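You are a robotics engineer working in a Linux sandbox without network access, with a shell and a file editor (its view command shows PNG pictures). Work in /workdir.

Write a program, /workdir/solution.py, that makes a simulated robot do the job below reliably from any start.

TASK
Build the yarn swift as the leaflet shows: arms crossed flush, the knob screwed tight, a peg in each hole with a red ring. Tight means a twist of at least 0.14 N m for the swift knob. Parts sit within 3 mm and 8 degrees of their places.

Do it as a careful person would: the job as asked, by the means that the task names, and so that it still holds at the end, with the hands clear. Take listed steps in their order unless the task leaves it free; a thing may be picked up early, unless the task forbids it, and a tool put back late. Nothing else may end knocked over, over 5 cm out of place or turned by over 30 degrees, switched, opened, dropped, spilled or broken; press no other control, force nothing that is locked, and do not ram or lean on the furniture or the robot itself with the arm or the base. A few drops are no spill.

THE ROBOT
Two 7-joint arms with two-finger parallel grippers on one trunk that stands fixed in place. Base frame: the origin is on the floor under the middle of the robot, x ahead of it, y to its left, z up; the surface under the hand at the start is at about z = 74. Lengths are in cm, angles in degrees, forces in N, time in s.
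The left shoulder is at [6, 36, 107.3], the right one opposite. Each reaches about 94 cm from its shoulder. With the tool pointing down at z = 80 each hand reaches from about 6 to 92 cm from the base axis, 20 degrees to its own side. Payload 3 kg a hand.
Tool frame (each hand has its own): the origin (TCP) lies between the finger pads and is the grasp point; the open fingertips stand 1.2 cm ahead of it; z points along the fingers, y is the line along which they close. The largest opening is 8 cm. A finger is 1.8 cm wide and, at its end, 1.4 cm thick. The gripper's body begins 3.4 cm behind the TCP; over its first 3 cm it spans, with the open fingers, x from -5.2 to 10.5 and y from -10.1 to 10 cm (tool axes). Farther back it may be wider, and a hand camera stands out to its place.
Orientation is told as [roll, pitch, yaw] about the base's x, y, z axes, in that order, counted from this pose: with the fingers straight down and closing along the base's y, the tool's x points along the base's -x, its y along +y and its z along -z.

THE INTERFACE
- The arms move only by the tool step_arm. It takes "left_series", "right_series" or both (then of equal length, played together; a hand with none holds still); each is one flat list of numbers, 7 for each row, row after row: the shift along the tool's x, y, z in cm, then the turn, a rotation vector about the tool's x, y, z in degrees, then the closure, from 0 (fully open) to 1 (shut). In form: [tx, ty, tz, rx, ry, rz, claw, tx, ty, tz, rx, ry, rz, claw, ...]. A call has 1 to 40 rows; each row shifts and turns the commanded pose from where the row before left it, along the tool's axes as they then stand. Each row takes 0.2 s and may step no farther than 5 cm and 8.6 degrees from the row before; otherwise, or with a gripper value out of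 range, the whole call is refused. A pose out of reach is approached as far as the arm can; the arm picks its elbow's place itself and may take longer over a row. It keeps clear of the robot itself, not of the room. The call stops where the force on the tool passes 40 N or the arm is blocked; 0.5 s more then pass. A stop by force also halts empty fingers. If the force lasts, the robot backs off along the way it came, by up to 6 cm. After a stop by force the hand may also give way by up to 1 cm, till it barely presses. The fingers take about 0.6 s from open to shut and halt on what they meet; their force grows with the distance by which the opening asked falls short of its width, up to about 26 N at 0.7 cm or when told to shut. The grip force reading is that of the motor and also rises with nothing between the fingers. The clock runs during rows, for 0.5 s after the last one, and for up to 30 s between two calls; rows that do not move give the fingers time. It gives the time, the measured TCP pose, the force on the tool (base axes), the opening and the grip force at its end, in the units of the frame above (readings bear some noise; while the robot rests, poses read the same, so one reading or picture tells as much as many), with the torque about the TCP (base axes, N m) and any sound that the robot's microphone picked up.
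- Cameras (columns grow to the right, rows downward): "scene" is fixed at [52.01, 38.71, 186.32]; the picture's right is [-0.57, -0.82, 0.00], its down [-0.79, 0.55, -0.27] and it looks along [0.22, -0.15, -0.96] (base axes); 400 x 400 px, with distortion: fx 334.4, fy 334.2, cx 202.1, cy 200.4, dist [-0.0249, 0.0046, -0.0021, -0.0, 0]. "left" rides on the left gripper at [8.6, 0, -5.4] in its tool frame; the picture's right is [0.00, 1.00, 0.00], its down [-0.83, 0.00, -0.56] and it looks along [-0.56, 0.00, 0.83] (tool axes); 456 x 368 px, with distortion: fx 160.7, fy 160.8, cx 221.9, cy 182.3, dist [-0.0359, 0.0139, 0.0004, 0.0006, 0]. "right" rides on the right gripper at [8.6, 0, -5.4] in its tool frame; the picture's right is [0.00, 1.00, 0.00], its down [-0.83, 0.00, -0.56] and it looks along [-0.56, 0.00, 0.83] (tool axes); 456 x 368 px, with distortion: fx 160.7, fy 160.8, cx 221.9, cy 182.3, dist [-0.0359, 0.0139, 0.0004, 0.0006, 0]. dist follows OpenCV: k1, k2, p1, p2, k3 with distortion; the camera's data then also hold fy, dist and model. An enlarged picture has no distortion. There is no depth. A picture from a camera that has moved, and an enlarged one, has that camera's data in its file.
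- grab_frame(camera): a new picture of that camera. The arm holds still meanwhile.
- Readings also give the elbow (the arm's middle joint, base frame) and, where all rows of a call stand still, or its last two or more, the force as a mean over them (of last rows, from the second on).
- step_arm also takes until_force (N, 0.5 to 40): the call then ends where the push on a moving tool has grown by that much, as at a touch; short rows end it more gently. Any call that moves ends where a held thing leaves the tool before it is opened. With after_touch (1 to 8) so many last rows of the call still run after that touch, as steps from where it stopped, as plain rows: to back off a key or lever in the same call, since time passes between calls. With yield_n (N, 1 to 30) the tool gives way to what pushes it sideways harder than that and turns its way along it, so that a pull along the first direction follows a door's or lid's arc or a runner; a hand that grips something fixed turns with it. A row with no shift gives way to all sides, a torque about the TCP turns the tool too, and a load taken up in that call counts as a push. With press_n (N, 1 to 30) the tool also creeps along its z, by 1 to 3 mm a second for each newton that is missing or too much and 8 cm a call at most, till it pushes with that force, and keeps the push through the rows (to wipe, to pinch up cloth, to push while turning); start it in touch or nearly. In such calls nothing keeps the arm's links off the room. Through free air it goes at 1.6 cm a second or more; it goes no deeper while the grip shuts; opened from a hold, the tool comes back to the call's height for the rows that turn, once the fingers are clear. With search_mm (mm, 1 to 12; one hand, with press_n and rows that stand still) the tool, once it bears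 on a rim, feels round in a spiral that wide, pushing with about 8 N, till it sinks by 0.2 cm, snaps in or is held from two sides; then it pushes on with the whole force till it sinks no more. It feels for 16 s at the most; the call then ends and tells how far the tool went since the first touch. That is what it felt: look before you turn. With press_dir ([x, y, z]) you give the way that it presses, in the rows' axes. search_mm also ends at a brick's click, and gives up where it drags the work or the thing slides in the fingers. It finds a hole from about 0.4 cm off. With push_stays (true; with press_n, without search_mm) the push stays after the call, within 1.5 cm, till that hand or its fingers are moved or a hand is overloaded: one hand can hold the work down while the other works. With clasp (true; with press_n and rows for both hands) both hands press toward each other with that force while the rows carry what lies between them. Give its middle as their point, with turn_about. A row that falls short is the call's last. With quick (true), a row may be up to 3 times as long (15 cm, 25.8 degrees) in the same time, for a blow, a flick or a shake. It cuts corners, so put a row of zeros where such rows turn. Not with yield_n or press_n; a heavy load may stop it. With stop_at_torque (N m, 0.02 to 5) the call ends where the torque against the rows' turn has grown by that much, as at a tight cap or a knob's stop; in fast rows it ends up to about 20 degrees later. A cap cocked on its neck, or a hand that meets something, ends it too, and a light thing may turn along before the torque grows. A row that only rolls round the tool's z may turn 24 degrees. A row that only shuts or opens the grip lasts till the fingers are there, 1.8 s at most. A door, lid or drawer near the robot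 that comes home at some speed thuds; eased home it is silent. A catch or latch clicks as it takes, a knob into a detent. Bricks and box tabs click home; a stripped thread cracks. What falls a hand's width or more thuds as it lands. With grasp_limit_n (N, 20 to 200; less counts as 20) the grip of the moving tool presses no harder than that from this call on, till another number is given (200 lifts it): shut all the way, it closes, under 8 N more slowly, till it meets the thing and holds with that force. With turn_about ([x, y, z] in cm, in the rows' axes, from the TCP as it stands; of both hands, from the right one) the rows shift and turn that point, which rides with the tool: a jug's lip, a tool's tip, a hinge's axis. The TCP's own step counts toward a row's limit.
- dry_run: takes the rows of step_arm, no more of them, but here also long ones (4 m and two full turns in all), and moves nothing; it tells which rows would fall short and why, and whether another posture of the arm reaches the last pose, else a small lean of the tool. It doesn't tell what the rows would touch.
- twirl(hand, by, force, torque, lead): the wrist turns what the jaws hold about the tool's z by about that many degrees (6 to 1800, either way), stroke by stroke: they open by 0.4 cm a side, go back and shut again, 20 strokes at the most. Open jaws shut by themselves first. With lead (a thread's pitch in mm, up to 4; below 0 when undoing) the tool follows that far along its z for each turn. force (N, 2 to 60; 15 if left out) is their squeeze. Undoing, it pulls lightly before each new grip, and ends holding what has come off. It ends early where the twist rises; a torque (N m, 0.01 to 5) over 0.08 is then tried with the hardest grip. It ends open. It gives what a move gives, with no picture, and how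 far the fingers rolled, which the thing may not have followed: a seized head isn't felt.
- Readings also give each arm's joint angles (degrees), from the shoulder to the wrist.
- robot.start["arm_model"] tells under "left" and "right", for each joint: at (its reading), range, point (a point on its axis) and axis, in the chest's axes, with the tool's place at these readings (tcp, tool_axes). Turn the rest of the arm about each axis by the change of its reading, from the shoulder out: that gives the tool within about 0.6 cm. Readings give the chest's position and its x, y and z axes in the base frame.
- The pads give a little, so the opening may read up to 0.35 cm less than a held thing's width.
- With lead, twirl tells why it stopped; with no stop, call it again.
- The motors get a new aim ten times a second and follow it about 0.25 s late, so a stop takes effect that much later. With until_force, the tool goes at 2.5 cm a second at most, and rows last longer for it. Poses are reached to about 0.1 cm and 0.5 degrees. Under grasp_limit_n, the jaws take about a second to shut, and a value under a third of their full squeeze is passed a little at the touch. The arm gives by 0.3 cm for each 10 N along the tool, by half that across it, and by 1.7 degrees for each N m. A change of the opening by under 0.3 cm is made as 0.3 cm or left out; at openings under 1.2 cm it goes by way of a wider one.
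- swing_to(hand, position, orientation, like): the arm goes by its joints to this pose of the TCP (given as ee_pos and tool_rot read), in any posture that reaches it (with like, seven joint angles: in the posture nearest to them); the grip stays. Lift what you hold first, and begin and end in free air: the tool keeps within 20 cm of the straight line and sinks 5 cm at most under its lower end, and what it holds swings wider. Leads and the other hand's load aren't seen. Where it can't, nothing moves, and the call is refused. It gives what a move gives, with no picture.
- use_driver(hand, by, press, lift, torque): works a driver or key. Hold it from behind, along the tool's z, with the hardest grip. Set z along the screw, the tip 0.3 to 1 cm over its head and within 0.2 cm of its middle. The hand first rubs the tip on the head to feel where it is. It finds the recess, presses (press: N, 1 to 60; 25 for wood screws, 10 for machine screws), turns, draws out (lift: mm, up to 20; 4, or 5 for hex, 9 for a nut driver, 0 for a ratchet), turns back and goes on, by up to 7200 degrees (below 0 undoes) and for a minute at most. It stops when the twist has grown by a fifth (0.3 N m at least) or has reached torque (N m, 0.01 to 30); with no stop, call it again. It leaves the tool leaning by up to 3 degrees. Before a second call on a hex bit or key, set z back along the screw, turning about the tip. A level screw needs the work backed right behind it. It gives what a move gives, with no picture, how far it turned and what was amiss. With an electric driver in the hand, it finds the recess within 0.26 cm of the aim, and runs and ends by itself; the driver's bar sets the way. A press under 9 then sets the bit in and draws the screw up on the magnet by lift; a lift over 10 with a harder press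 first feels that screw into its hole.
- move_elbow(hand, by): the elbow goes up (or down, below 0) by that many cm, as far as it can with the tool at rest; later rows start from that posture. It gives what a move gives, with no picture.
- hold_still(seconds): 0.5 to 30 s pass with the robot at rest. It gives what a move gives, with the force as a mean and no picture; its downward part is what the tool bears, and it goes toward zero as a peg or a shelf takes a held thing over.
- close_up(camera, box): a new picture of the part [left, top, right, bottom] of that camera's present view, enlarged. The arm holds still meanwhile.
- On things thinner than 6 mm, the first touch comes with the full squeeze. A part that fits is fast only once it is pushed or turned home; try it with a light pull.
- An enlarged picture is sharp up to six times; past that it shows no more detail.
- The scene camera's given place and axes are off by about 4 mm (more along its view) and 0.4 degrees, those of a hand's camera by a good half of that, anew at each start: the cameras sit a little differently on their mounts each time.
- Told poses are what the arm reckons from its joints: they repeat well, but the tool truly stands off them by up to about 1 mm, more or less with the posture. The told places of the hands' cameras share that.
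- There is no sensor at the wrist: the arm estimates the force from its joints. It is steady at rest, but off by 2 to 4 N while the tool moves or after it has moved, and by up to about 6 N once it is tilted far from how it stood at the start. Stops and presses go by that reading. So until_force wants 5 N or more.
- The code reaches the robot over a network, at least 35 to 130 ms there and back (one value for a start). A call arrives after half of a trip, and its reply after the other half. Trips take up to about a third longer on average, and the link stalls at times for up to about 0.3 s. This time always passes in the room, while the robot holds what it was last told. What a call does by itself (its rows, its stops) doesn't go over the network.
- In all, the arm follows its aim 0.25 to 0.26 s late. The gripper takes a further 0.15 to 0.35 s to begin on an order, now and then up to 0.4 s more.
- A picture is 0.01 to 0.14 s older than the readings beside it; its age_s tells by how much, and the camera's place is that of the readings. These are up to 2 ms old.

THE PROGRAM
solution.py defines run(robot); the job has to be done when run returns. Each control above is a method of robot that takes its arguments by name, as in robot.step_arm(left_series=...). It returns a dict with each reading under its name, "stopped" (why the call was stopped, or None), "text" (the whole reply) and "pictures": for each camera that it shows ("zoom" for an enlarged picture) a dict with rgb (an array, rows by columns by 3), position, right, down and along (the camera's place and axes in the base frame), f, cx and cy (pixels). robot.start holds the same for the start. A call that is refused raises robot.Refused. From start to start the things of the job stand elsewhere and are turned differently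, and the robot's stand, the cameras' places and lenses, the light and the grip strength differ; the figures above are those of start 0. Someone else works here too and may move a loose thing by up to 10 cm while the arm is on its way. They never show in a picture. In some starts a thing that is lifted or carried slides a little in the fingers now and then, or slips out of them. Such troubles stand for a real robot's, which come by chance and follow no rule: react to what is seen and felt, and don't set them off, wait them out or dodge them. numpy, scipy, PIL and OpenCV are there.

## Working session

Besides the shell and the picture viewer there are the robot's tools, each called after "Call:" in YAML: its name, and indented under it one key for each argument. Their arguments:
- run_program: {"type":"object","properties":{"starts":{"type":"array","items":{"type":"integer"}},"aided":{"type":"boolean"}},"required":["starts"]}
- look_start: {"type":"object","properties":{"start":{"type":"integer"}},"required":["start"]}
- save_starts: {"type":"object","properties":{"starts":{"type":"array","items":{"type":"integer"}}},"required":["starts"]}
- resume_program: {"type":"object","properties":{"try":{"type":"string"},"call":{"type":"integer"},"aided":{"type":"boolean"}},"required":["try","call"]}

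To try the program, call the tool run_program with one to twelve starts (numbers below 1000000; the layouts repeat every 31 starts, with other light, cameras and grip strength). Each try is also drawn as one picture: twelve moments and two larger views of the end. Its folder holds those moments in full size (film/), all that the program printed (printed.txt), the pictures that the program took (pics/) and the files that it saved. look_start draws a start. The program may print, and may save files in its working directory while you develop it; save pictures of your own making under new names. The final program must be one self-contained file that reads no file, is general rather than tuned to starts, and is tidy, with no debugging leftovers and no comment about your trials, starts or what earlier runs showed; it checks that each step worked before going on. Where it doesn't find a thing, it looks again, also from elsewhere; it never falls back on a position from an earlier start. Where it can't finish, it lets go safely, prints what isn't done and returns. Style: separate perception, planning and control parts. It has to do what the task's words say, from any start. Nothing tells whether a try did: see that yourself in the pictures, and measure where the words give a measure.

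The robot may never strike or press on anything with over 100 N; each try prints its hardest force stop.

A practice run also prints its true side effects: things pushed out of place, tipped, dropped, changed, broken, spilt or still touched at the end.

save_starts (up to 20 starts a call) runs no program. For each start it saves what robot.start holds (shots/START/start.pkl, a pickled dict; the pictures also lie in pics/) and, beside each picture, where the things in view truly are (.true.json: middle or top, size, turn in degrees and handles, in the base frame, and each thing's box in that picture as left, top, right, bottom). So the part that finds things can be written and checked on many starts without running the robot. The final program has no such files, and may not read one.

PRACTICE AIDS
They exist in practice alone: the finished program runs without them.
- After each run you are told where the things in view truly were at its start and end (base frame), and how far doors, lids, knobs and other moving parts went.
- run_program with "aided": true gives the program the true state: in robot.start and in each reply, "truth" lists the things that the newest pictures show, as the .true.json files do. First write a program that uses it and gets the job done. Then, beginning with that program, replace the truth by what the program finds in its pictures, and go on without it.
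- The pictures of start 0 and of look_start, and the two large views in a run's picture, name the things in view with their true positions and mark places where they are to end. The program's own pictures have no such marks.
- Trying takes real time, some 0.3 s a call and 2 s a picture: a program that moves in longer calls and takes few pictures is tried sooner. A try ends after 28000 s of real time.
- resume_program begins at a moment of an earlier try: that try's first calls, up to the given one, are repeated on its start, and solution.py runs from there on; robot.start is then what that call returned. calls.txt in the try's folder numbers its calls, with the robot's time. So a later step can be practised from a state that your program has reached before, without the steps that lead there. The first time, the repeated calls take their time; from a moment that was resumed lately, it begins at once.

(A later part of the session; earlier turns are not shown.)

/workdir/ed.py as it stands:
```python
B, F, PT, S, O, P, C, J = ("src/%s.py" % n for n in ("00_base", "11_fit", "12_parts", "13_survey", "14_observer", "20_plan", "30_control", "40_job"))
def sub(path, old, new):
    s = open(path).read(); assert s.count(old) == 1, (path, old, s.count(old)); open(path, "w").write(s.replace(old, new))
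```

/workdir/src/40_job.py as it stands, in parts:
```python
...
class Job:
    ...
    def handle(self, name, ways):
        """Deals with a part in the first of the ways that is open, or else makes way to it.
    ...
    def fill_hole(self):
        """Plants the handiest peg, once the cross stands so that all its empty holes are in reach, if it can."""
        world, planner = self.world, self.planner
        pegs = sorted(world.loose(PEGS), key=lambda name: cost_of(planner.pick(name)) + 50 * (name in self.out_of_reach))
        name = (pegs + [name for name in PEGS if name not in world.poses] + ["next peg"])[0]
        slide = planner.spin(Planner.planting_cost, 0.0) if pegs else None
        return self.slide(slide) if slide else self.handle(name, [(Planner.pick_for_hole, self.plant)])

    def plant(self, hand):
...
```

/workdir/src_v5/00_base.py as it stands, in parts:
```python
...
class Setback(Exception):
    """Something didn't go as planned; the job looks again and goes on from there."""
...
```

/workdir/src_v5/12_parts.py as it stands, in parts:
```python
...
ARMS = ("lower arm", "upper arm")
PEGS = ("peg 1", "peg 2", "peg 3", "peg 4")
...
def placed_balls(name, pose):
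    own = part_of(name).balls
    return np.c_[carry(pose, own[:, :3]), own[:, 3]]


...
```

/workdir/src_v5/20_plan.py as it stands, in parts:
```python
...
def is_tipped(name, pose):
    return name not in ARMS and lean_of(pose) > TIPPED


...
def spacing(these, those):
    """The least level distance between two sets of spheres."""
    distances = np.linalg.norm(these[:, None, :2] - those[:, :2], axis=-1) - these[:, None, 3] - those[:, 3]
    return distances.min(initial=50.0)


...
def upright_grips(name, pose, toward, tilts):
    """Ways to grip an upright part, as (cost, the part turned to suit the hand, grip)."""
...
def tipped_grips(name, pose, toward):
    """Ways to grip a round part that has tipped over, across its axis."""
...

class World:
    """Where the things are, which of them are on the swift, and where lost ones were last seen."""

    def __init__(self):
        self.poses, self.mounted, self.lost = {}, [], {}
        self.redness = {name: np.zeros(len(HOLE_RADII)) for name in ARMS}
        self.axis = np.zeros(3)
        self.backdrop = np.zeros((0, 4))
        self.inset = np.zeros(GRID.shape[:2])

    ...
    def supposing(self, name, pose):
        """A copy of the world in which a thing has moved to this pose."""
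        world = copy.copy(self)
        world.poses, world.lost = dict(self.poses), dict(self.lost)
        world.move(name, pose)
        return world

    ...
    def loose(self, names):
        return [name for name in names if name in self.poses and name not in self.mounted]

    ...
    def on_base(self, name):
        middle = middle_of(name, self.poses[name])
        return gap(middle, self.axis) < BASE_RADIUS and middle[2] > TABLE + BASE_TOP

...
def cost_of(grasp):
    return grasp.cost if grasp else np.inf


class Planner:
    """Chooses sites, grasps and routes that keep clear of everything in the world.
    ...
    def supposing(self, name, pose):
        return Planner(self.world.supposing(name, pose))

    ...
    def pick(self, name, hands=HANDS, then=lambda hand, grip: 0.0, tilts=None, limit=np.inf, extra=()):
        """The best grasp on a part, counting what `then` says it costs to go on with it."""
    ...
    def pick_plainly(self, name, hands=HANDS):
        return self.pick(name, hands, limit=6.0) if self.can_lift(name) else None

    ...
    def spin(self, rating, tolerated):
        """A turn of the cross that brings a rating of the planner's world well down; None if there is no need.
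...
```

```bash
cd /workdir; sed -n 330,449p src/20_plan.py; sed -n 480,770p src/20_plan.py
```

```text
    def __init__(self, world):
        self.world = world

    def supposing(self, name, pose):
        return Planner(self.world.supposing(name, pose))

    # ---- single poses ----

    def obstacles(self, name, position):
        """What the hand has to clear when it works on a part at this position."""
        if position[2] < TABLE + HUB_TOP - 0.5:
            return self.world.spheres([name])
        under = ["foot", "ring"] + list(ARMS) * (name not in ARMS)
        return self.world.spheres([name] + [other for other in under if other in self.world.mounted + ["foot"]])

    @staticmethod
    def strain(hand, tool, opening, spheres):
        """What it costs to go straight down to this pose; infinite if it can't be done."""
        spare = min(spare_reach(hand, tool), spare_reach(hand, shifted(tool, LOOK_HEIGHT * UP)))
        if spare < 0.5 or lowest(tool, HAND_BODY) < 0.7 or abs(wrist_turn(hand, tool)) > WRIST_SPAN:
            return np.inf
        forearm, room = forearm_pose(hand, tool), np.inf
        if forearm[:3, 2] @ tool[:3, 2] > np.sin(np.radians(WRIST_BACKBEND)):
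            return np.inf
        stages = [(shifted(tool, rise * UP), hand_boxes(opening)) for rise in (0, 1.5, 3, LOOK_HEIGHT)]
        for pose, boxes in stages + [(forearm, FOREARM_BOXES)]:
            room = min(room, clearance([pose], boxes, spheres))
            if room < 0.25:
                return np.inf
        return 3 * max(1.2 - room, 0) + 1.5 * max(2.0 - spare, 0) + max(tilt_of(tool) - STEEP, 0) / 12

    def pick(self, name, hands=HANDS, then=lambda hand, grip: 0.0, tilts=None, limit=np.inf, extra=()):
        """The best grasp on a part, counting what `then` says it costs to go on with it."""
        pose, options = self.world.poses[name], []
        for hand in hands:
            toward, distance = bearing(hand, pose[:3, 3]), gap(pose[:3, 3], SHOULDERS[hand])
            grips = tipped_grips(name, pose, toward) if is_tipped(name, pose) else upright_grips(name, pose, toward, tilts)
            options += [(cost + distance / 40, hand, turned, grip) for cost, turned, grip in grips if distance < 100]
        spheres = np.vstack([self.obstacles(name, pose[:3, 3]), *extra])
        best, onward = None, {}
        for cost, hand, turned, grip in sorted(options, key=first):
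            key = (hand, grip.round(2).tobytes())
            if cost > limit:
                break
            for narrower, opening in enumerate(hold_of(name).openings):
                total = cost + 0.7 * narrower
                if total + onward.get(key, 0.0) < limit:
                    total += self.strain(hand, turned @ grip, opening, spheres)
                    if total < limit and key not in onward:
                        onward[key] = then(hand, grip)
                    if total + onward.get(key, 0.0) < limit:
                        limit = total + onward[key]
                        best = Grasp(hand, turned, grip, opening, limit)
        return best

    def place(self, name, hand, grip, position, yaws=None, liked=None, lean=0.0):
        """The best pose for a held part that is to rest at a position, as (cost, pose)."""
        toward = bearing(hand, position)
        yaws = toward + np.arange(-180, 180, 15) if yaws is None else yaws
        liked = toward if liked is None else liked
        spheres, best = self.obstacles(name, position), (np.inf, None)
        for yaw in sorted(yaws, key=lambda y: abs(wrapped(y - liked))):
            cost, pose = abs(wrapped(yaw - liked)) / 90, resting(name, position, yaw, lean)
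            if cost > best[0]:
                break
            cost += self.strain(hand, pose @ grip, hold_of(name).openings[-1], spheres)
            if cost < best[0]:
                best = (cost, pose)
        return best

    # ---- the spindle, the holes and the rack ----

    def seat(self, name, hand, grip):
        """The best pose for a held part in its seat on the spindle, as (cost, pose)."""
        position = self.world.axis + SEAT[name] * UP
        if name == "upper arm":
            return self.place(name, hand, grip, position, yaw_of(self.world.poses["lower arm"]) + np.array([90, 270]))
        if name == "lower arm":
            yaws = bearing(hand, position) + np.arange(-180, 180, 15)
            return self.place(name, hand, grip, position, [yaw for yaw in yaws if self.leaves_room(yaw)] or yaws,
                              wrist_yaw(hand, position, 0))
        if name == "knob":
            return self.place(name, hand, grip, position, liked=wrist_yaw(hand, position, 120))
        return self.place(name, hand, grip, position)

    def leaves_room(self, yaw):
        """Whether the upper arm can still be lifted when the lower one is mounted at this yaw."""
        if "upper arm" not in self.world.poses:
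            return True
        upper = self.world.poses["upper arm"]
        local = np.abs(carry(inverse(upper), placed_balls("lower arm", level(self.world.axis, yaw))[:, :3]))
        return not any(((local[:, 0] < x) & (local[:, 1] < y)).any() for x, y in ((20.5, 4.7), (13.5, 5.5), (7, 13)))

    def pick_for_seat(self, name, hands=HANDS, extra=()):
        if not self.can_lift(name):
            return None
        return self.pick(name, hands, lambda hand, grip: self.seat(name, hand, grip)[0],
                         (0,) if name == "knob" else None, extra=extra)

    def can_lift(self, name):
        """Whether nothing is over a part; one that is on the spindle slides up it."""
        pose = self.world.poses[name]
        spheres = self.world.spheres([name, "foot", "ring"])
        spheres = spheres[spheres[:, 2] > middle_of(name, pose)[2] + 1.2]
        return name in PEGS and not is_tipped(name, pose) or spacing(placed_balls(name, pose), spheres) > 0

    def hole_place(self, name, hand, grip, hole):
        """The best pose for a held peg in a hole, as (cost, pose).

        The fingers close along the arm: that way the camera judges the peg's place
        best, and what it misjudges the other way the cross makes up by turning.
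        """
        options = []
        for askew in (0, -20, 20):
            yaws = yaw_of(self.world.poses[hole.arm]) + askew + np.array([90, 270])
            cost, pose = self.place(name, hand, grip, hole.position, yaws)
            options.append((cost + abs(askew) / 10, pose))
        return min(options, key=first)

    # ---- the building site ----

    def sweep_room(self, position):
        """How far the cross stays from tall things when it turns about this position."""
        spheres = self.world.spheres(self.world.mounted + ["foot"])
        tall = (spheres[:, 2] + spheres[:, 3] > TABLE + 4) & (spheres[:, 2] - spheres[:, 3] < TABLE + 8)
        return spacing(np.r_[position, SWEEP][None], spheres[tall])

    def site_cost(self, position):
        """How well a position suits the foot; infinite where the swift can't be built."""
        world, room = self.world, self.sweep_room(position)
        if room < 0.7 or world.edge_distance(position) < 7.5:
            return np.inf
        cost = 0.6 * max(3 - room, 0) + 0.5 * max(9.5 - world.edge_distance(position), 0)
        for name in world.loose(("rack", *SEAT)):
            spot = world.poses[name][:3, 3]
            reach = gap(position, SHOULDERS[nearest_hand(spot)])
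            beside = spacing(np.r_[position, BASE_RADIUS][None], placed_balls(name, world.poses[name]))
            if name in ARMS:
                if reach > 77.5 or beside < 0.7 or gap(spot, position) < 12.5:
                    return np.inf
                cost += 0.15 * max(reach - 72, 0) + 0.3 * max(2.5 - beside, 0)
            elif name == "rack":
                if reach > 86 or beside < 1:
                    return np.inf
                cost += 0.6 * max(reach - 68, 0)
            else:
                cost += 3.0 * (beside < 2) + 1.5 * (reach > 77.5 or name == "knob" and gap(spot, position) < 23)
        return cost

    def site(self):
        """The best position for the foot; it stays where it is if that is nearly as good."""
        here = self.world.axis
        options = [(self.site_cost(here) - 2.5, here)]
        for x, y in itertools.product(np.arange(56, 86, 1.0), np.arange(-16, 44, 1.0)):
            position = np.array([x, y, TABLE])
            options.append((self.site_cost(position) + 0.02 * gap(position, here), position))
        cost, position = min(options, key=first)
        return position if cost < np.inf else None

    def pick_for_site(self, name, hands=HANDS):
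        site = self.site()
        return self.pick(name, hands, lambda hand, grip: self.place(name, hand, grip, site)[0])

    def mountable(self, name):
        """Whether a small part can be taken from where it lies to the spindle when its turn comes."""
        axis = self.world.axis
        yaw = azimuth(self.world.poses[name][:3, 3] - axis)
        cross = [placed_balls(arm, level(axis + SEAT[arm] * UP, yaw + way)) for arm, way in zip(ARMS, (-45, 45))]
        return self.pick_for_seat(name, extra=cross * (name == "knob")) is not None

    # ---- spots to set things aside ----

    def spots(self, name, near, tipped):
        """Free poses on the table from which a part is easy to take on, the nearest first."""
        def righting(_, grip):
            return np.inf if name in PEGS and tilt_of(grip) > tilt_of(RIGHTING_GRIP) + 5 else 0.0

        world = self.world
        site = world.axis if world.mounted or "foot" not in world.poses else self.site()
        site = world.axis if site is None else site
        kept_free, margin = (BASE_RADIUS, 2.5) if name in ARMS + PEGS else (SWEEP - 3, 5.0)
        spheres = np.vstack([world.spheres([name]), np.r_[site, kept_free]])
        able = [hand for hand in HANDS if name not in PEGS or self.rack_place(name, hand, RIGHTING_GRIP)[0] < np.inf]
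        yaws = (180, 135, 225) if tipped else (0, -30, 30) if name in ARMS else (0,)
        for position in sorted(SPOTS, key=lambda position: gap(position, near)):
            hands = [hand for hand in able if gap(position, SHOULDERS[hand]) < (72 if tipped else 76)
                     and (tipped or gap(site, SHOULDERS[hand]) < 78)]
            for yaw in yaws if hands and world.edge_distance(position) > (7 if tipped else 5) else ():
                pose = resting(name, position, bearing(hands[0], position) + yaw, 90 * tipped)
                if (spacing(placed_balls(name, pose), spheres) > margin
                        and self.supposing(name, pose).pick(name, hands, righting, limit=4.5 + (name in PEGS))):
                    yield pose

    def relay_spots(self, name, giver):
        """Poses in which one hand can lay a peg down for the other, the nearest to that other hand first."""
        world, (taker,) = self.world, set(HANDS) - {giver}
        spheres = world.spheres([name])
        shared = [position for position in SPOTS if world.edge_distance(position) > 4
                  and all(gap(position, shoulder) < 81 for shoulder in SHOULDERS.values())]
        for position in sorted(shared, key=lambda position: gap(position, SHOULDERS[taker])):
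            for pose in (resting(name, position, yaw, 90) for yaw in range(0, 360, 45)):
                if spacing(placed_balls(name, pose), spheres) > 1 and self.supposing(name, pose).pick_plainly(name, [taker]):
                    yield pose

    def spot_finder(self, name, near):
        """A function that tells, for a hand and its grip, where to set a part aside, as (cost, pose)."""
        @functools.lru_cache(maxsize=None)
        def spots(tipped):
            return [(0.0, spot) for spot in itertools.islice(self.spots(name, near, tipped), 16)]

        @functools.lru_cache(maxsize=None)
        def relays(hand):
            needed = name in PEGS and hand != nearest_hand(self.world.poses["rack"][:3, 3])
            return [(6.0, spot) for spot in itertools.islice(self.relay_spots(name, hand), 40 * needed)]

        def options(hand, tipped):
            yield from spots(tipped)
            yield from relays(hand) if tipped else ()

        def find(hand, grip):
            lean = least_lean(name, grip)
            tipped = lean is not None and abs(lean) > TIPPED - 6
            for detour, spot in () if lean is None else options(hand, tipped):
                yaws = yaw_of(spot) + np.array([180 * (lean < 0)] if tipped else [0, 180])
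                position = np.r_[middle_of(name, spot)[:2], TABLE]
                cost, pose = self.place(name, hand, grip, position, yaws if tipped or name in ARMS else None, lean=lean)
                if pose is not None:
                    return cost + detour + 6 * tipped + abs(lean) / 20, pose
            return np.inf, None
        return find

    def pick_for_spot(self, name, hands=HANDS):
        find = self.spot_finder(name, self.world.poses[name][:3, 3])
        return self.pick(name, hands, lambda hand, grip: find(hand, grip)[0]) if self.can_lift(name) else None

    def pick_plainly(self, name, hands=HANDS):
        return self.pick(name, hands, limit=6.0) if self.can_lift(name) else None

    # ---- making way: sliding an arm, which on the spindle turns the cross or hauls the swift ----

    def pick_for_slide(self, name, hands, slide):
        world, pose, opening = self.world, self.world.poses[name], hold_of(name).openings[-1]
        motions = slide_path(pose, slide.shift, slide.angle, 5.0)
        near, still = self.obstacles(name, pose[:3, 3]), world.spheres(world.riding(name))
        grasps = []
        for hand, spin, offset in itertools.product(hands, (0, 180), np.r_[-15.5:-4:2.7, 4.7:16:2.7]):
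            turned, grip = pose @ level(yaw=spin), grip_on(name, 0, offset)
            cost = self.strain(hand, turned @ grip, opening, near) + abs(abs(offset) - 10) / 10
            for motion in motions if cost < np.inf else ():
                cost += self.strain(hand, motion @ turned @ grip, opening, still) / len(motions)
            if cost < np.inf:
                grasps.append(Grasp(hand, turned, grip, opening, cost + gap(pose[:3, 3], SHOULDERS[hand]) / 40))
        return min(grasps, key=cost_of, default=None)

    def after(self, slide):
        pose = self.world.poses[slide.arm]
        return self.supposing(slide.arm, shifted(orbit(pose[:3, 3], slide.angle) @ pose, slide.shift))

    def slides_freely(self, slide):
        """Whether what is slid stays on the table and comes no closer to anything that it is next to."""
        world, pose = self.world, self.world.poses[slide.arm]
        on_spindle, others = slide.arm in world.mounted, world.spheres(world.riding(slide.arm))
        name = "foot" if on_spindle else slide.arm
        others = others[others[:, 2] - others[:, 3] < TABLE + 3]
        least = min(spacing(placed_balls(name, world.poses[name]), others) - 0.1, 0.8)
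        for motion in slide_path(pose, slide.shift, slide.angle, 3.0):
            moved = motion @ world.poses[name]
            if (spacing(placed_balls(name, moved), others) < least
                    or world.edge_distance(moved[:3, 3]) < min(7.5, world.edge_distance(pose[:3, 3]))
                    or on_spindle and self.sweep_room(moved[:3, 3]) < 0.7):
                return False
        return True

    def spin(self, rating, tolerated):
        """A turn of the cross that brings a rating of the planner's world well down; None if there is no need.

        Turning may shake pegs out, so a cross that carries any only turns where nothing else will do.
        """
        arms = [arm for arm in ARMS if arm in self.world.mounted]
        present = rating(self)
        if not arms or present < (np.inf if self.world.planted() else tolerated):
            return None
        best, limit = None, present - 1.5
        for angle in sorted(range(-165, 181, 15), key=abs)[1:]:
            cost = rating(self.after(Slide(arms[0], 0 * UP, angle))) + abs(angle) / 120
            if cost < limit:
                slides = (Slide(arm, 0 * UP, np.clip(angle, -most, most)) for most in (180, 90, 45) for arm in arms)
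                slide = next((slide for slide in slides if self.pick_for_slide(slide.arm, HANDS, slide)), None)
                if slide:
                    best, limit = slide, cost
        return best

    def slide_for(self, name, purpose):
        """The shortest slide, of the part if it is an arm and else of the swift, that makes a grasp possible."""
        arms = [name] if name in ARMS else [arm for arm in ARMS if arm in self.world.mounted and not self.world.on_base(name)]
        for length in (5, 9, 13, 17, 21):
            options = []
            for arm, yaw, angle in itertools.product(arms, range(0, 360, 30), (0, -30, 30)):
                slide = Slide(arm, length * heading(yaw), angle)
                if self.slides_freely(slide):
                    cost = cost_of(purpose(self.after(slide), name)) + abs(angle) / 60
                    if cost < np.inf:
                        options.append((cost + cost_of(self.pick_for_slide(arm, HANDS, slide)), slide))
            cost, slide = min(options, key=first, default=(np.inf, None))
            if cost < np.inf:
                return slide
        return None

    # ---- making way: raking a small part with a peg ----

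    def exits(self, name):
        """Straight ways, as (length, yaw), along which a part can be pushed to where a hand can take it."""
        pose, spheres = self.world.poses[name], self.world.spheres([name])
        own, height = placed_balls(name, pose), middle_of(name, pose)[2]
        spheres = spheres[np.abs(spheres[:, 2] - height) < 1.6]
        least, ways, found = min(spacing(own, spheres) - 0.1, 0.5), list(range(0, 360, 15)), []
        for length in np.arange(2.0, 25.0, 2.0):
            for yaw in list(ways) if len(found) < 8 else ():
                moved = shifted(pose, length * heading(yaw))
                if spacing(placed_balls(name, moved), spheres) < least or self.world.edge_distance(moved[:3, 3]) < 5:
                    ways.remove(yaw)
                elif self.supposing(name, moved).pick_plainly(name):
                    ways.remove(yaw)
                    found.append((length, yaw))
        return found

    def push(self, name, exits, peg, hand, grip):
        """The best next push on a part with a held peg, which may lean to reach farther."""
        pose, boxes, best = self.world.poses[name], part_of(peg).boxes, Push(np.inf, None, None)
        middle, own = middle_of(name, pose), placed_balls(name, pose)
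        floor = TABLE + BASE_TOP * self.world.on_base(name)
        spheres, others = self.world.spheres([peg]), self.world.spheres([peg, name])
        for (length, way), lean, turned in itertools.product(exits, (0, -15, 15, -30, 30, -42), range(-180, 180, 30)):
            cost = length / 3 + abs(lean) / 15 + abs(turned) / 120
            if cost >= best.cost:
                continue
            start = resting(peg, (floor + 0.3) * UP, bearing(hand, middle) + turned, lean)
            start = shifted(start, middle - carry(start, (middle[2] - start[2, 3]) / start[2, 2] * UP))
            while clearance([start], boxes, own) < 0.4:
                start = shifted(start, -0.2 * heading(way))
            shift = min(length + 2.0, 5.0) * heading(way)
            stages = [shifted(start, change) for change in (6 * UP, 3 * UP, 0 * UP, shift / 2, shift)]
            cost += max(self.strain(hand, stage @ grip, hold_of(peg).width, spheres) for stage in stages[2::2])
            if cost < best.cost and clearance(stages, boxes, others) > 0.2:
                best = Push(cost, start, shift)
        return best

    def pick_for_rake(self, peg, hands, name, exits):
        return self.pick(peg, hands, lambda hand, grip: self.push(name, exits, peg, hand, grip).cost)

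    # ---- looking, and getting about ----

    def viewpoints(self, hand, mount, position, height, count):
        """Poses of the tool from which its camera has a free view of a position, from different sides."""
        spheres, options, chosen = self.world.spheres(), [], []
        if "knob" in self.world.mounted and self.world.lost.keys() & PEGS:
            spheres = np.vstack([spheres] + [placed_balls(PEGS[0], level(hole.position))
                                             for hole in self.world.empty_holes()])
        probes = np.vstack([position + 0.5 * UP, circle(1.5, position + 0.5 * UP, 1.0)[0]])
        screens = self.world.screens([name for name, pose in self.world.poses.items()
                                      if np.linalg.norm(pose[:3, 3] - position) < 2 or name == "foot"])
        for turned, rise in itertools.product(range(-135, 136, 15), (0, 4, 8, 12)):
            yaw = wrist_yaw(hand, position, turned)
            tool = tool_pose(within_reach(hand, position - 2 * heading(yaw) + (height + rise) * UP, 73), yaw)
            camera = tool @ mount
            x, y, z = carry(inverse(camera), position)
            if max(abs(x), abs(y)) < 0.7 * z and clearance([tool], hand_boxes(8), spheres) > 2:
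                hidden = sum(pierced(carry(inverse(pose), camera[:3, 3]), carry(inverse(pose), probes), boxes).mean()
                             for pose, boxes in screens)
                options.append((4 * hidden + z / 8, yaw, tool))
        while options and len(chosen) < count:
            chosen.append(min(options, key=lambda option: option[0] + sum(
                3 * max(1 - abs(wrapped(option[1] - other[1])) / 90, 0) for other in chosen)))
        return [tool for _, _, tool in sorted(chosen, key=lambda option: option[1])]

    def route(self, hand, start, goal, opening, load=None):
        """Poses to glide through: straight up, across as low as is clear, and straight down.

        A hand that is tilted far is set upright before it turns, so that its wrist doesn't flip over.
        """
        name, held = load or (None, None)
        spheres, boxes = self.world.spheres([name]), hand_boxes(opening)
        headroom = 18.0 if "foot" in self.world.lost else 6.0 if self.world.lost else 0.8

        def clear(a, b, margin):
            path = [a] + glide_path(hand, a, b, 2.0, 6.0)
            bodies = [(path, boxes), ([forearm_pose(hand, p) for p in path], FOREARM_BOXES)]
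            if name:
                bodies.append(([p @ held for p in path], part_of(name).boxes))
            return min(spare_reach(hand, p) for p in path) > 0.2 and all(
                min(lowest(p, shape) for p in poses) > headroom and clearance(poses, shape, spheres) > margin
                for poses, shape in bodies)

        floor = min(start[2, 3], goal[2, 3])
        direct = max(tilt_of(start), tilt_of(goal)) < STEEP or abs(wrapped(yaw_of(start) - yaw_of(goal))) < 30
        for margin, height in itertools.product((1.3, 0.5, 0.15), np.arange(floor, max(floor + 1, TABLE + 36), 2.0)):
            a, b = (shifted(p, max(height - p[2, 3], 0) * UP) for p in (start, goal))
            near = [tool_pose(within_reach(hand, p[:3, 3], 68), yaw_of(p)) for p in (a, b)]
            for via in ([], near[:1], near[1:], near) if direct else (near,):
                poses = [a] + via + [b]
                if all(clear(p, q, margin) for p, q in zip(poses, poses[1:])):
                    return poses + [goal]
        return None
```

```bash
cd /workdir; grep -l Traceback runs/0[45]*/log.txt | tr '\n' ' '; python3 - <<'E'
from ed import *
sub(P, '''            grips = tipped_grips(name, pose, toward) if is_tipped(name, pose) else upright_grips(name, pose, toward, tilts)
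''', '''            tipped = is_tipped(name, pose)
            grips = tipped_grips(name, pose, toward) if tipped else upright_grips(name, pose, toward, tilts)
''')
sub(P, '''                if spacing(placed_balls(name, pose), spheres) > 1 and self.supposing(name, pose).pick_plainly(name, [taker]):
''', '''                if (spacing(placed_balls(name, pose), spheres) > 1
                        and self.supposing(name, pose).pick_plainly(name, [taker])):
''')
sub(P, '''        arms = [name] if name in ARMS else [arm for arm in ARMS if arm in self.world.mounted and not self.world.on_base(name)]
''', '''        world = self.world
        arms = [name] if name in ARMS else [arm for arm in ARMS if arm in world.mounted and not world.on_base(name)]
''')
sub(P, '''class World:
''', '''class Poses(dict):
    """The poses of the things by name; to need one that isn't known is a setback."""

    def __missing__(self, name):
        raise Setback(f"the {name} hasn't been found")


class World:
''')
sub(P, "self.poses, self.mounted, self.lost = {}, [], {}", "self.poses, self.mounted, self.lost = Poses(), [], {}")
sub(P, "world.poses, world.lost = dict(self.poses), dict(self.lost)", "world.poses, world.lost = Poses(self.poses), dict(self.lost)")
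sub(J, '''        pegs = sorted(world.loose(PEGS), key=lambda name: cost_of(planner.pick(name)) + 50 * (name in self.out_of_reach))
        name = (pegs + [name for name in PEGS if name not in world.poses] + ["next peg"])[0]
        slide = planner.spin(Planner.planting_cost, 0.0) if pegs else None
        return self.slide(slide) if slide else self.handle(name, [(Planner.pick_for_hole, self.plant)])
''', '''        pegs = world.loose(PEGS)
        if not pegs:
            raise Setback("no peg is at hand")
        name = min(pegs, key=lambda name: cost_of(planner.pick(name)) + 50 * (name in self.out_of_reach))
        slide = planner.spin(Planner.planting_cost, 0.0)
        return self.slide(slide) if slide else self.handle(name, [(Planner.pick_for_hole, self.plant)])
''')
E
awk 'length>120{print FILENAME":"FNR": "length}' src/*.py; cat src/11_fit.py src/13_survey.py
```

```text
# =============================================================================
# Perception: pictures, outlines of the parts, and fitting one to the other
# =============================================================================

OPPONENT = np.array([[0.40, 0.45, 0.15], [1.0, -1.0, 0.0], [0.4, 0.4, -0.8]], np.float32)


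def pierced(eye, points, boxes):
    """Which sight lines from `eye` to the points pass through one of the boxes."""
    rays = points - eye
    rays = np.where(np.abs(rays) < 1e-9, 1e-9, rays)[..., None, :]
    a, b = (boxes[:, 0] - eye) / rays, (boxes[:, 1] - eye) / rays
    enter, leave = np.minimum(a, b).max(-1), np.maximum(a, b).min(-1)
    return ((enter < leave) & (enter < 1.0) & (leave > 0.0)).any(-1)


class View:
    """A picture with its camera and with the boxes that are known to hide things in it."""

    def __init__(self, picture, camera, tool=None, screens=()):
        self.rgb = np.asarray(picture["rgb"], np.float32)
        self.colour = cv2.GaussianBlur(self.rgb @ OPPONENT.T, (0, 0), 0.7)
        self.size = np.array(self.rgb.shape[1::-1])
        self.focal = np.array([picture["f"], picture.get("fy", picture["f"])])
        self.centre = np.array([picture["cx"], picture["cy"]])
        self.lens = np.array(picture.get("dist", np.zeros(5)), float)
        self.camera, self.tool, self.screens = camera, tool, list(screens)

    @property
    def eye(self):
        return self.camera[:3, 3]

    def behind(self, screens):
        """The same view, with further things that hide part of it."""
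        view = copy.copy(self)
        view.screens = self.screens + list(screens)
        return view

    def project(self, points, camera=None):
        local = carry(inverse(self.camera if camera is None else camera), points)
        depth = np.maximum(local[..., 2], 1e-3)
        x, y = np.clip(local[..., 0] / depth, -3, 3), np.clip(local[..., 1] / depth, -3, 3)
        k1, k2, p1, p2, k3 = self.lens
        r2 = x * x + y * y
        gain = 1 + r2 * (k1 + r2 * (k2 + r2 * k3))
        bent = np.stack([x * gain + 2 * p1 * x * y + p2 * (r2 + 2 * x * x),
                         y * gain + 2 * p2 * x * y + p1 * (r2 + 2 * y * y)], -1)
        return bent * self.focal + self.centre

    def unscreened(self, points):
        clear = np.ones(points.shape[:-1], bool)
        for pose, boxes in self.screens:
            back = inverse(pose)
            clear &= ~pierced(carry(back, self.eye), carry(back, points), boxes)
        return clear

    def sees(self, points):
        pixels = self.project(points)
        return ((pixels > 3) & (pixels < self.size - 4)).all(-1) & self.unscreened(points)

    @staticmethod
    def sample(image, pixels):
        """Bilinear samples of an image at an array of pixels."""
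        flat = pixels.reshape(-1, 2).astype(np.float32)
        rows = -(-len(flat) // 1000)
        grid = np.resize(flat, (rows, 1000, 2))
        values = cv2.remap(image, grid, None, cv2.INTER_LINEAR, borderMode=cv2.BORDER_REPLICATE)
        return values.reshape((rows * 1000,) + image.shape[2:])[:len(flat)].reshape(
            pixels.shape[:-1] + image.shape[2:])


def circle(radius, centre, spacing):
    """Points and tangents round a level circle."""
    count = int(np.clip(2 * np.pi * radius / spacing, 24, 96))
    angles = np.arange(count) * 2 * np.pi / count
    outward = np.stack([np.cos(angles), np.sin(angles), 0 * angles], -1)
    return np.asarray(centre) + radius * outward, np.cross(UP, outward)


def line(start, end, spacing):
    """Points and tangents along a straight edge."""
    start, end = np.asarray(start, float), np.asarray(end, float)
    length = np.linalg.norm(end - start)
    count = max(int(round(length / spacing)), 1)
    shares = (np.arange(count)[:, None] + 0.5) / count
    return start + shares * (end - start), np.tile((end - start) / length, (count, 1))


def joined(pieces):
    return np.vstack([p[0] for p in pieces]), np.vstack([p[1] for p in pieces])


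class Turned:
    """A round part, given by its profile (radius, height) from the bottom to the top.

    `creases` are the corners of the profile that show as lines on the part, and
    `marks` are further circles on faces that look up.
    """

    def __init__(self, profile, creases=(), marks=(), spacing=0.15):
        self.profile = np.array(profile, float)
        self.creases, self.marks, self.spacing = creases, marks, spacing

    def radius_at(self, heights):
        radii, levels = self.profile.T
        return np.interp(heights, levels + 1e-6 * np.arange(len(levels)), radii, left=0, right=0)

    def outline(self, eye):
        steps = np.diff(self.profile, axis=0)
        normals = np.stack([steps[:, 1], -steps[:, 0]], -1) / np.hypot(*steps.T)[:, None]
        pieces = [circle(r, (0, 0, z), self.spacing) for r, z in self.marks if eye[2] > z]
        for (r, z), (dr, dz), (nr, nz) in zip(self.profile, steps, normals):
            cosine = (r - nz * (eye[2] - z) / nr) / np.hypot(*eye[:2]) if nr > 1e-6 else 2.0
            if abs(cosine) < 1:
                for side in (-1, 1):
                    out = heading(azimuth(eye) + side * np.degrees(np.arccos(cosine)))
                    pieces.append(line(r * out + z * UP, (r + dr) * out + (z + dz) * UP, self.spacing))
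        for index in range(1, len(self.profile) - 1):
            r, z = self.profile[index]
            points, tangents = circle(r, (0, 0, z), self.spacing)
            outward = np.cross(tangents, UP)
            below, above = (((nr * outward + nz * UP) * (eye - points)).sum(-1) > 0
                            for nr, nz in normals[index - 1:index + 1])
            shown = (below != above) | (below & above & (index in self.creases))
            pieces.append((points[shown], tangents[shown]))
        points, tangents = joined(pieces)
        rays = (eye - points) / np.linalg.norm(eye - points, axis=-1, keepdims=True)
        walk = points[:, None] + np.geomspace(0.06, 9.0, 28)[:, None] * rays[:, None]
        covered = (np.hypot(walk[..., 0], walk[..., 1]) < self.radius_at(walk[..., 2]) - 0.02).any(-1)
        return points[~covered], tangents[~covered]


class Blocks:
    """A part made of boxes, with its edges and the circles on the faces that look up."""

    def __init__(self, boxes, edges, marks):
        self.boxes = np.array(boxes, float)
        self.points, self.tangents = joined([line(a, b, 0.3) for a, b in edges]
                                            + [circle(r, at, 0.25) for r, at in marks])

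    def outline(self, eye):
        shown = ~pierced(eye, self.points, self.boxes + np.array([[0.01], [-0.01]]))
        return self.points[shown], self.tangents[shown]


Edges = namedtuple("Edges", "view points pixels normals offsets weights")
Match = namedtuple("Match", "pose support count edges")


def trace_edges(view, shape, pose, reach):
    """The strongest steps of colour across a shape's outline, up to `reach` cm beside it."""
    points, tangents = shape.outline(carry(inverse(pose), view.eye))
    seen = view.sees(carry(pose, points))
    points, tangents = points[seen], tangents[seen]
    if len(points) < 6:
        return None
    placed = carry(pose, points)
    pixels = view.project(placed)
    along = view.project(carry(pose, points + 0.01 * tangents)) - pixels
    along /= np.maximum(np.linalg.norm(along, axis=-1, keepdims=True), 1e-9)
    normals = along[:, ::-1] * [-1, 1]
    scale = view.focal[0] / np.median(np.linalg.norm(placed - view.eye, axis=-1))
    span = int(np.clip(reach * scale, 5, 70)) + 2
    across = pixels[:, None] + np.arange(-span, span + 1)[:, None] * normals[:, None]
    strip = np.mean([view.sample(view.colour, across + k * along[:, None]) for k in (-1.5, 0, 1.5)], 0)
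    slope = np.linalg.norm(strip[:, 2:] - strip[:, :-2], axis=-1)
    before, here, after = slope[:, :-2], slope[:, 1:-1], slope[:, 2:]
    grain = np.clip(np.percentile(slope, 25), 0.8, 3.0)
    peaks = np.where((here >= before) & (here > after), here, 0.0)
    best = np.argsort(-peaks, axis=1)[:, :6]
    fine = 0.5 * (before - after) / np.minimum(before - 2 * here + after, -1e-6)
    height = np.take_along_axis(peaks, best, 1)
    offsets = best - (span - 2) + np.clip(np.take_along_axis(fine, best, 1), -0.5, 0.5)
    clear = height ** 4 / (height ** 4 + (3.5 * grain) ** 4)
    weights = clear * (0.5 + 0.5 * height / np.maximum(height[:, :1], 1e-6))
    return Edges(view, points, pixels, normals, offsets, weights)


def edge_slopes(edges, pose, spread, pivot):
    """How far each point moves across the outline for each change in `spread`."""
    columns = []
    for change in np.diag(spread)[spread > 0]:
        moved = edges.view.project(carry(pose @ pivot @ nudge(0.01 * change) @ inverse(pivot), edges.points))
        columns.append(100 * ((moved - edges.pixels) * edges.normals).sum(-1))
    return np.stack(columns, -1)


def best_change(slopes, offsets, weights, start, guesses):
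    """The change, in units of the spread, that lays most of the outline on edges."""
    freedom = slopes.shape[1]

    def agreement(changes, width):
        misses = offsets - (changes @ slopes.T)[..., None]
        return weights * np.exp(-0.5 * (misses / width) ** 2)

    def improved(changes, widths):
        for width in widths:
            votes = agreement(changes, width)
            trust = votes.max(-1) / width ** 2
            aims = offsets[np.arange(len(offsets)), votes.argmax(-1)]
            normal = (slopes.T * trust[:, None]) @ slopes + 4 * np.eye(freedom)
            changes = np.linalg.solve(normal, ((trust * aims) @ slopes - 4 * start)[..., None])[..., 0]
        return changes

    changes = np.zeros((1, freedom))
    if guesses:
        tries = np.vstack([changes, np.random.default_rng(0).uniform(-1, 1, (guesses, freedom))])
        width = max(np.sqrt((slopes ** 2).sum(-1).mean()) / 6, 2.0)
        tries = tries[np.argsort(-agreement(tries, width).max(-1).sum(-1))[:24]]
        changes = np.vstack([changes, improved(tries, np.geomspace(width, 2.0, 5))])
    changes = improved(changes, np.geomspace(2.0, 0.8, 5))
    merit = agreement(changes, 1.0).max(-1).sum(-1) - 2 * ((changes + start) ** 2).sum(-1)
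    return changes[np.argmax(merit)]


def fit_outline(views, shape, pose, spread, pivot=np.eye(4)):
    """Moves a shape from `pose` till its outline lies on the edges in the views.

    `spread` tells how far it may be off along and about the axes of `pivot`, a frame
    on the shape.  The support of the match is the share of the outline that found an edge.
    """
    spread = np.array(spread, float)
    free = spread > 0
    gone = np.zeros(free.sum())
    for share, guesses in ((1.0, 500), (0.4, 200), (0.1, 0), (0.1, 0), (0.0, 0)):
        reach = share * (1.3 * spread[:3].max() + 0.1 * spread[3:].max())
        found = [e for e in (trace_edges(v, shape, pose, reach) for v in views) if e]
        if not found:
            return Match(pose, 0.0, 0, [])
        offsets, weights = np.vstack([e.offsets for e in found]), np.vstack([e.weights for e in found])
        if share:
            scale = share if guesses else 1.0
            slopes = np.vstack([edge_slopes(e, pose, spread * scale, pivot) for e in found])
            step = best_change(slopes, offsets, weights, gone * scale, guesses) * scale
            change = np.zeros(6)
            change[free] = step * spread[free]
            pose, gone = rigid(pose @ pivot @ nudge(change) @ inverse(pivot)), gone + step
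    hits = ((np.abs(offsets) < 1.5) & (weights > 0.4)).any(-1)
    return Match(pose, float(hits.mean()) * (len(hits) > 40), len(hits), found)


def fit_mount(tools, sightings, mount, height):
    """The camera's place on the hand, from where it saw one point of known height at several poses of the tool.

    Returns that place, the point, and the largest miss.
    """
    def placed(values):
        return np.array([carry(tool @ mount @ nudge(values), seen) for tool, seen in zip(tools, sightings)])

    def misses(values):
        points = placed(values[:6])
        return np.r_[(points - (*values[6:], height)).ravel() / 0.07, values[:6] / (0.25, 0.25, 0.45, 0.25, 0.25, 0.25)]

    values = least_squares(misses, np.r_[np.zeros(6), placed(np.zeros(6)).mean(0)[:2]], loss="soft_l1").x
    point = np.r_[values[6:], height]
    return mount @ nudge(values[:6]), point, np.linalg.norm(placed(values[:6]) - point, axis=-1).max()


# =============================================================================
# Perception: finding things on the table
# =============================================================================

LOOK_ALIKE = {"ring": "knob", "knob": "ring", "lower arm": "upper arm", "upper arm": "lower arm"}
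CELL = 0.5
GRID = np.stack(np.meshgrid(np.arange(40, 112, CELL), np.arange(-70, 100, CELL), indexing="ij"), -1)


def ramp(values, low, high):
    return np.clip((values - low) / (high - low), 0.0, 1.0)


def kernel(inside, size):
    """A filter that averages over the cells for which inside(x, y) holds."""
    x, y = np.meshgrid(*[np.arange(-size, size + CELL / 2, CELL)] * 2, indexing="ij")
    return inside(x, y).astype(np.float32)


def ring_kernel(inner, outer):
    return kernel(lambda x, y: (np.hypot(x, y) >= inner) & (np.hypot(x, y) <= outer), np.ceil(outer))


def bar_kernels(length, width, yaw):
    """Filters for a bar that lies at this yaw, and for the margin round it."""
    along = heading(yaw)

    def within(x, y, margin):
        return ((np.abs(x * along[0] + y * along[1]) <= length / 2 + margin)
                & (np.abs(y * along[0] - x * along[1]) <= width / 2 + margin))

    size = np.ceil(length / 2 + 3.5)
    return (kernel(lambda x, y: within(x, y, -0.2), size),
            kernel(lambda x, y: within(x, y, 2.6) & ~within(x, y, 1.0), size))


class Survey:
    """Maps of the table from a few views, and the search for each kind of part in them.

    The table's top is green; wood and brass are warmer, and the leaflet is white.
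    """

    def __init__(self, views):
        self.views = views
        self.tints = [self.tint(view) for view in views]
        self.solid = [ramp(t[..., 0], 0.06, 0.14) for t in self.tints]
        self.warm = [s * ramp(t[..., 0] - t[..., 1], 0.12, 0.25) for s, t in zip(self.solid, self.tints)]
        self.known = [np.zeros(s.shape, bool) for s in self.solid]
        self.floor = np.full(GRID.shape[:2], TABLE)
        green = np.nan_to_num(1 - self.plan(self.solid, 0.0)).max(0) > 0.7
        green &= np.nanmin(np.nan_to_num(np.abs(self.plan([t[..., 1] for t in self.tints], 0.0)), nan=1), 0) < 0.1
        green = cv2.morphologyEx(green.astype(np.uint8), cv2.MORPH_OPEN, np.ones((5, 5), np.uint8))
        contours, _ = cv2.findContours(green, cv2.RETR_EXTERNAL, cv2.CHAIN_APPROX_SIMPLE)
        self.top = np.zeros_like(green)
        if contours:
            cv2.fillConvexPoly(self.top, cv2.convexHull(max(contours, key=cv2.contourArea)), 1)

    @staticmethod
    def tint(view):
        """Redness, blueness and brightness against the table; NaN where the hand is in the way."""
        logs = np.log(cv2.GaussianBlur(view.rgb, (0, 0), 0.7) + 6)
        tint = np.dstack([logs[..., 0] - logs[..., 1], logs[..., 2] - logs[..., 1], logs[..., 1]])
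        columns, rows = np.meshgrid(np.arange(0, view.size[0], 4), np.arange(0, view.size[1], 4))
        rays = np.dstack([(np.dstack([columns, rows]) - view.centre) / view.focal, np.ones(rows.shape)])
        clear = view.unscreened(carry(view.camera, 20 * rays)).astype(np.uint8)
        clear = cv2.resize(cv2.erode(clear, np.ones((3, 3), np.uint8)), tuple(int(s) for s in view.size))
        clear[[0, -1]] = clear[:, [0, -1]] = 0
        greenish = (clear > 0) & (tint[..., 0] < -0.05) & (tint[..., 1] < 0.03) & (tint[..., 2] > 3.6)
        if greenish.any():
            tint -= np.median(tint[greenish], 0)
        tint[clear == 0] = np.nan
        return tint

    def read(self, images, points):
        return np.array([view.sample(image, view.project(points)) for view, image in zip(self.views, images)])

    def plan(self, images, height):
        """Each view's image as it falls on the places at this height over what things can rest on."""
        return self.read(images, np.dstack([GRID, self.floor + height]))

    @staticmethod
    def silhouette(view, spheres):
        mask = np.zeros(view.rgb.shape[:2], np.uint8)
        depths = carry(inverse(view.camera), spheres[:, :3])[:, 2]
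        for pixel, radius, depth in zip(view.project(spheres[:, :3]), spheres[:, 3], depths):
            if depth > 3:
                size = view.focal[0] * (radius + 0.35) / depth + 1
                cv2.circle(mask, (int(round(pixel[0])), int(round(pixel[1]))), int(round(size)), 1, -1)
        return mask > 0

    def explain(self, name, pose):
        """Takes a known thing out of the search; on the dark foot, paler things can still be made out."""
        spheres = placed_balls(name, pose)
        if name == "foot":
            self.floor[np.linalg.norm(GRID - pose[:2, 3], axis=-1) < BASE_RADIUS] = TABLE + BASE_TOP
            for view, tint, solid, warm in zip(self.views, self.tints, self.solid, self.warm):
                mask = self.silhouette(view, spheres) & (solid > 0)
                if mask.any():
                    pale = ramp(tint[mask, 2] - np.percentile(tint[mask, 2], 35), 0.3, 0.55)
                    solid[mask] *= pale
                    warm[mask] *= pale
            spheres = spheres[spheres[:, 2] > TABLE + HUB_TOP]
        for view, known in zip(self.views, self.known):
            known |= self.silhouette(view, spheres)

    def open_images(self, images):
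        """The images with NaN wherever a known thing is seen."""
        copies = [image.astype(np.float32) for image in images]
        for image, known in zip(copies, self.known):
            image[known] = np.nan
        return copies

    def evidence(self, images, height):
        """The weighted sum of the views at a height, and the sum of the weights."""
        maps = self.plan(self.open_images(images), height)
        nearness = [np.minimum(1, 1600 / (((GRID - v.eye[:2]) ** 2).sum(-1) + (v.eye[2] - TABLE) ** 2)) ** 2
                    for v in self.views]
        weights = np.isfinite(maps) * np.array(nearness)
        return (np.nan_to_num(maps) * weights).sum(0).astype(np.float32), weights.sum(0).astype(np.float32)

    def contrast(self, inner, outer, body, margin):
        """How much more of the body than of its margin is filled, at each place."""
        def share(evidence, window, doubt):
            total, weight = (cv2.filter2D(e, -1, window / window.sum()) for e in evidence)
            return total / (weight + doubt)
        return (share(inner, body, 0.04) - share(outer, margin, 0.01)) * self.top

    @staticmethod
    def peaks(score, least, apart, count):
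        """The cells of the best places in a map."""
        score, found = score.copy(), []
        while len(found) < count and score.max() > least:
            cell = np.unravel_index(score.argmax(), score.shape)
            found.append(cell)
            score[np.linalg.norm(GRID - GRID[cell], axis=-1) < apart] = 0
        return found

    def discs(self, radius, height, least, count):
        score = self.contrast(self.evidence(self.warm, height), self.evidence(self.solid, height),
                              ring_kernel(0, 0.85 * radius), ring_kernel(radius + 1.0, radius + 2.2))
        return [level((*GRID[cell], self.floor[cell])) for cell in self.peaks(score, least, 2 * radius, count)]

    def bars(self, length, width, heights, least, count):
        """Poses of long things; the first of the heights is that of one that lies flat."""
        yaws = np.arange(0, 180, 4 if length > 20 else 10)
        windows = [bar_kernels(length, width, yaw) for yaw in yaws]
        maps = [(self.evidence(self.warm, height), self.evidence(self.solid, height)) for height in heights]
        scores = np.array([[self.contrast(*pair, *window) for window in windows] for pair in maps])
        best, found = scores.max((0, 1)), []
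        for _ in range(count):
            for cell in self.peaks(best, least, 1, 1):
                layer, index = np.unravel_index(scores[(..., *cell)].argmax(), scores.shape[:2])
                pose = level((*GRID[cell], self.floor[cell] + heights[layer] - heights[0]), yaws[index])
                found.append(pose)
                local = np.abs((GRID - GRID[cell]) @ pose[:2, :2])
                best[(local[..., 0] < length) & (local[..., 1] < max(width, 2.5))] = 0
        return found

    def likeness(self, name, pose):
        """Above 0 where the colour at a place is that of the part rather than that of its look-alike."""
        points = [(x, 0, ARM_HEIGHT) for x in (-6, -5, -4, 4, 5, 6)] if name in ARMS else circle(0.9, UP, 1.0)[0]
        values = self.read(self.open_images(self.tints), carry(pose, points)).reshape(-1, 3)
        values = values[values[:, 0] > 0.1]
        red, blue, bright = np.median(values, 0) if len(values) else np.zeros(3)
        ruddy = red - bright - 0.15 + (0 if name in ARMS else blue)
        return ruddy if name in ("upper arm", "knob") else -ruddy

    def hints(self, name, missing):
        """Places where a part may be, the likeliest first."""
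        if name == "foot":
            return self.discs(BASE_RADIUS, 1.5, 0.45, 1)
        if name == "rack":
            return self.bars(20.0, 4.4, (1.3,), 0.4, 1)
        if name in PEGS:
            return self.bars(PEG_LENGTH, 1.5, (0.85,), 0.25, 3)
        if name in ARMS:
            spots = self.bars(ARM_LENGTH, ARM_WIDTH, (1.2, 3.5), 0.35, 2)
        else:
            spots = self.discs(1.6, 1.1, 0.25, 3)
        if LOOK_ALIKE[name] not in missing:
            return spots
        rivals = sorted(spots[:2], key=lambda pose: -self.likeness(name, pose))
        return [pose for pose in rivals[:1] if len(rivals) == 2 or self.likeness(name, pose) > 0]

    def refine(self, name, hint):
        """Fits the outline of a part that stands on the table, in the two views that are nearest to it."""
        pose = level((*hint[:2, 3], TABLE), yaw_of(hint))
        views = sorted((v for v in self.views if v.sees(pose[None, :3, 3] + UP)[0]),
                       key=lambda v: gap(v.eye, pose[:3, 3]))
        long = name in ARMS + ("rack",)
        for spread in ((1.2 + 0.8 * long, 1.0, 0, 0, 0, 4 * long), (0.5, 0.4, 0, 0, 0, 1.5 * long)):
            pose = fit_outline(views[:2], part_of(name).shape, pose, spread).pose
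        return pose

    def peg_stands(self, pose):
        """Whether a peg stands at this place."""
        shaft = carry(pose, [(0, 0, z) for z in np.arange(4.0, 10.5, 0.5)])
        wide = [cv2.dilate(np.nan_to_num(w), np.ones((3, 3), np.uint8)) + 0 * w for w in self.warm]
        values = self.read(self.open_images(wide), shaft)
        return np.isfinite(values).any() and np.nanmean(values) > 0.7

    def find_backdrop(self):
        """Balls that cover the leaflet, which stands at the back and leans away."""
        pale = [s - w for s, w in zip(self.solid, self.warm)]
        maps = self.plan(self.solid, 0.0)
        covered = (np.nan_to_num(maps, nan=1).min(0) > 0.5) & (np.nan_to_num(self.plan(pale, 0.0)).max(0) > 0.5)
        covered = cv2.morphologyEx(covered.astype(np.uint8), cv2.MORPH_CLOSE, np.ones((3, 3), np.uint8))
        contours, _ = cv2.findContours(covered & self.top, cv2.RETR_EXTERNAL, cv2.CHAIN_APPROX_SIMPLE)
        covered[:] = 0
        for contour in contours:
            if cv2.contourArea(contour) * CELL ** 2 > 40:
                cv2.fillConvexPoly(covered, cv2.convexHull(contour), 1)
        spheres = [np.zeros((0, 4))]
        for column in np.flatnonzero(covered.any(0))[::3]:
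            x, y = GRID[covered[:, column].argmax(), column]
            rise = np.arange(0, 28, 1.8)
            spheres.append(np.c_[x + 1.2 + rise * 0.35, np.full(len(rise), y), TABLE + rise, np.full(len(rise), 1.4)])
        return np.vstack(spheres)
```

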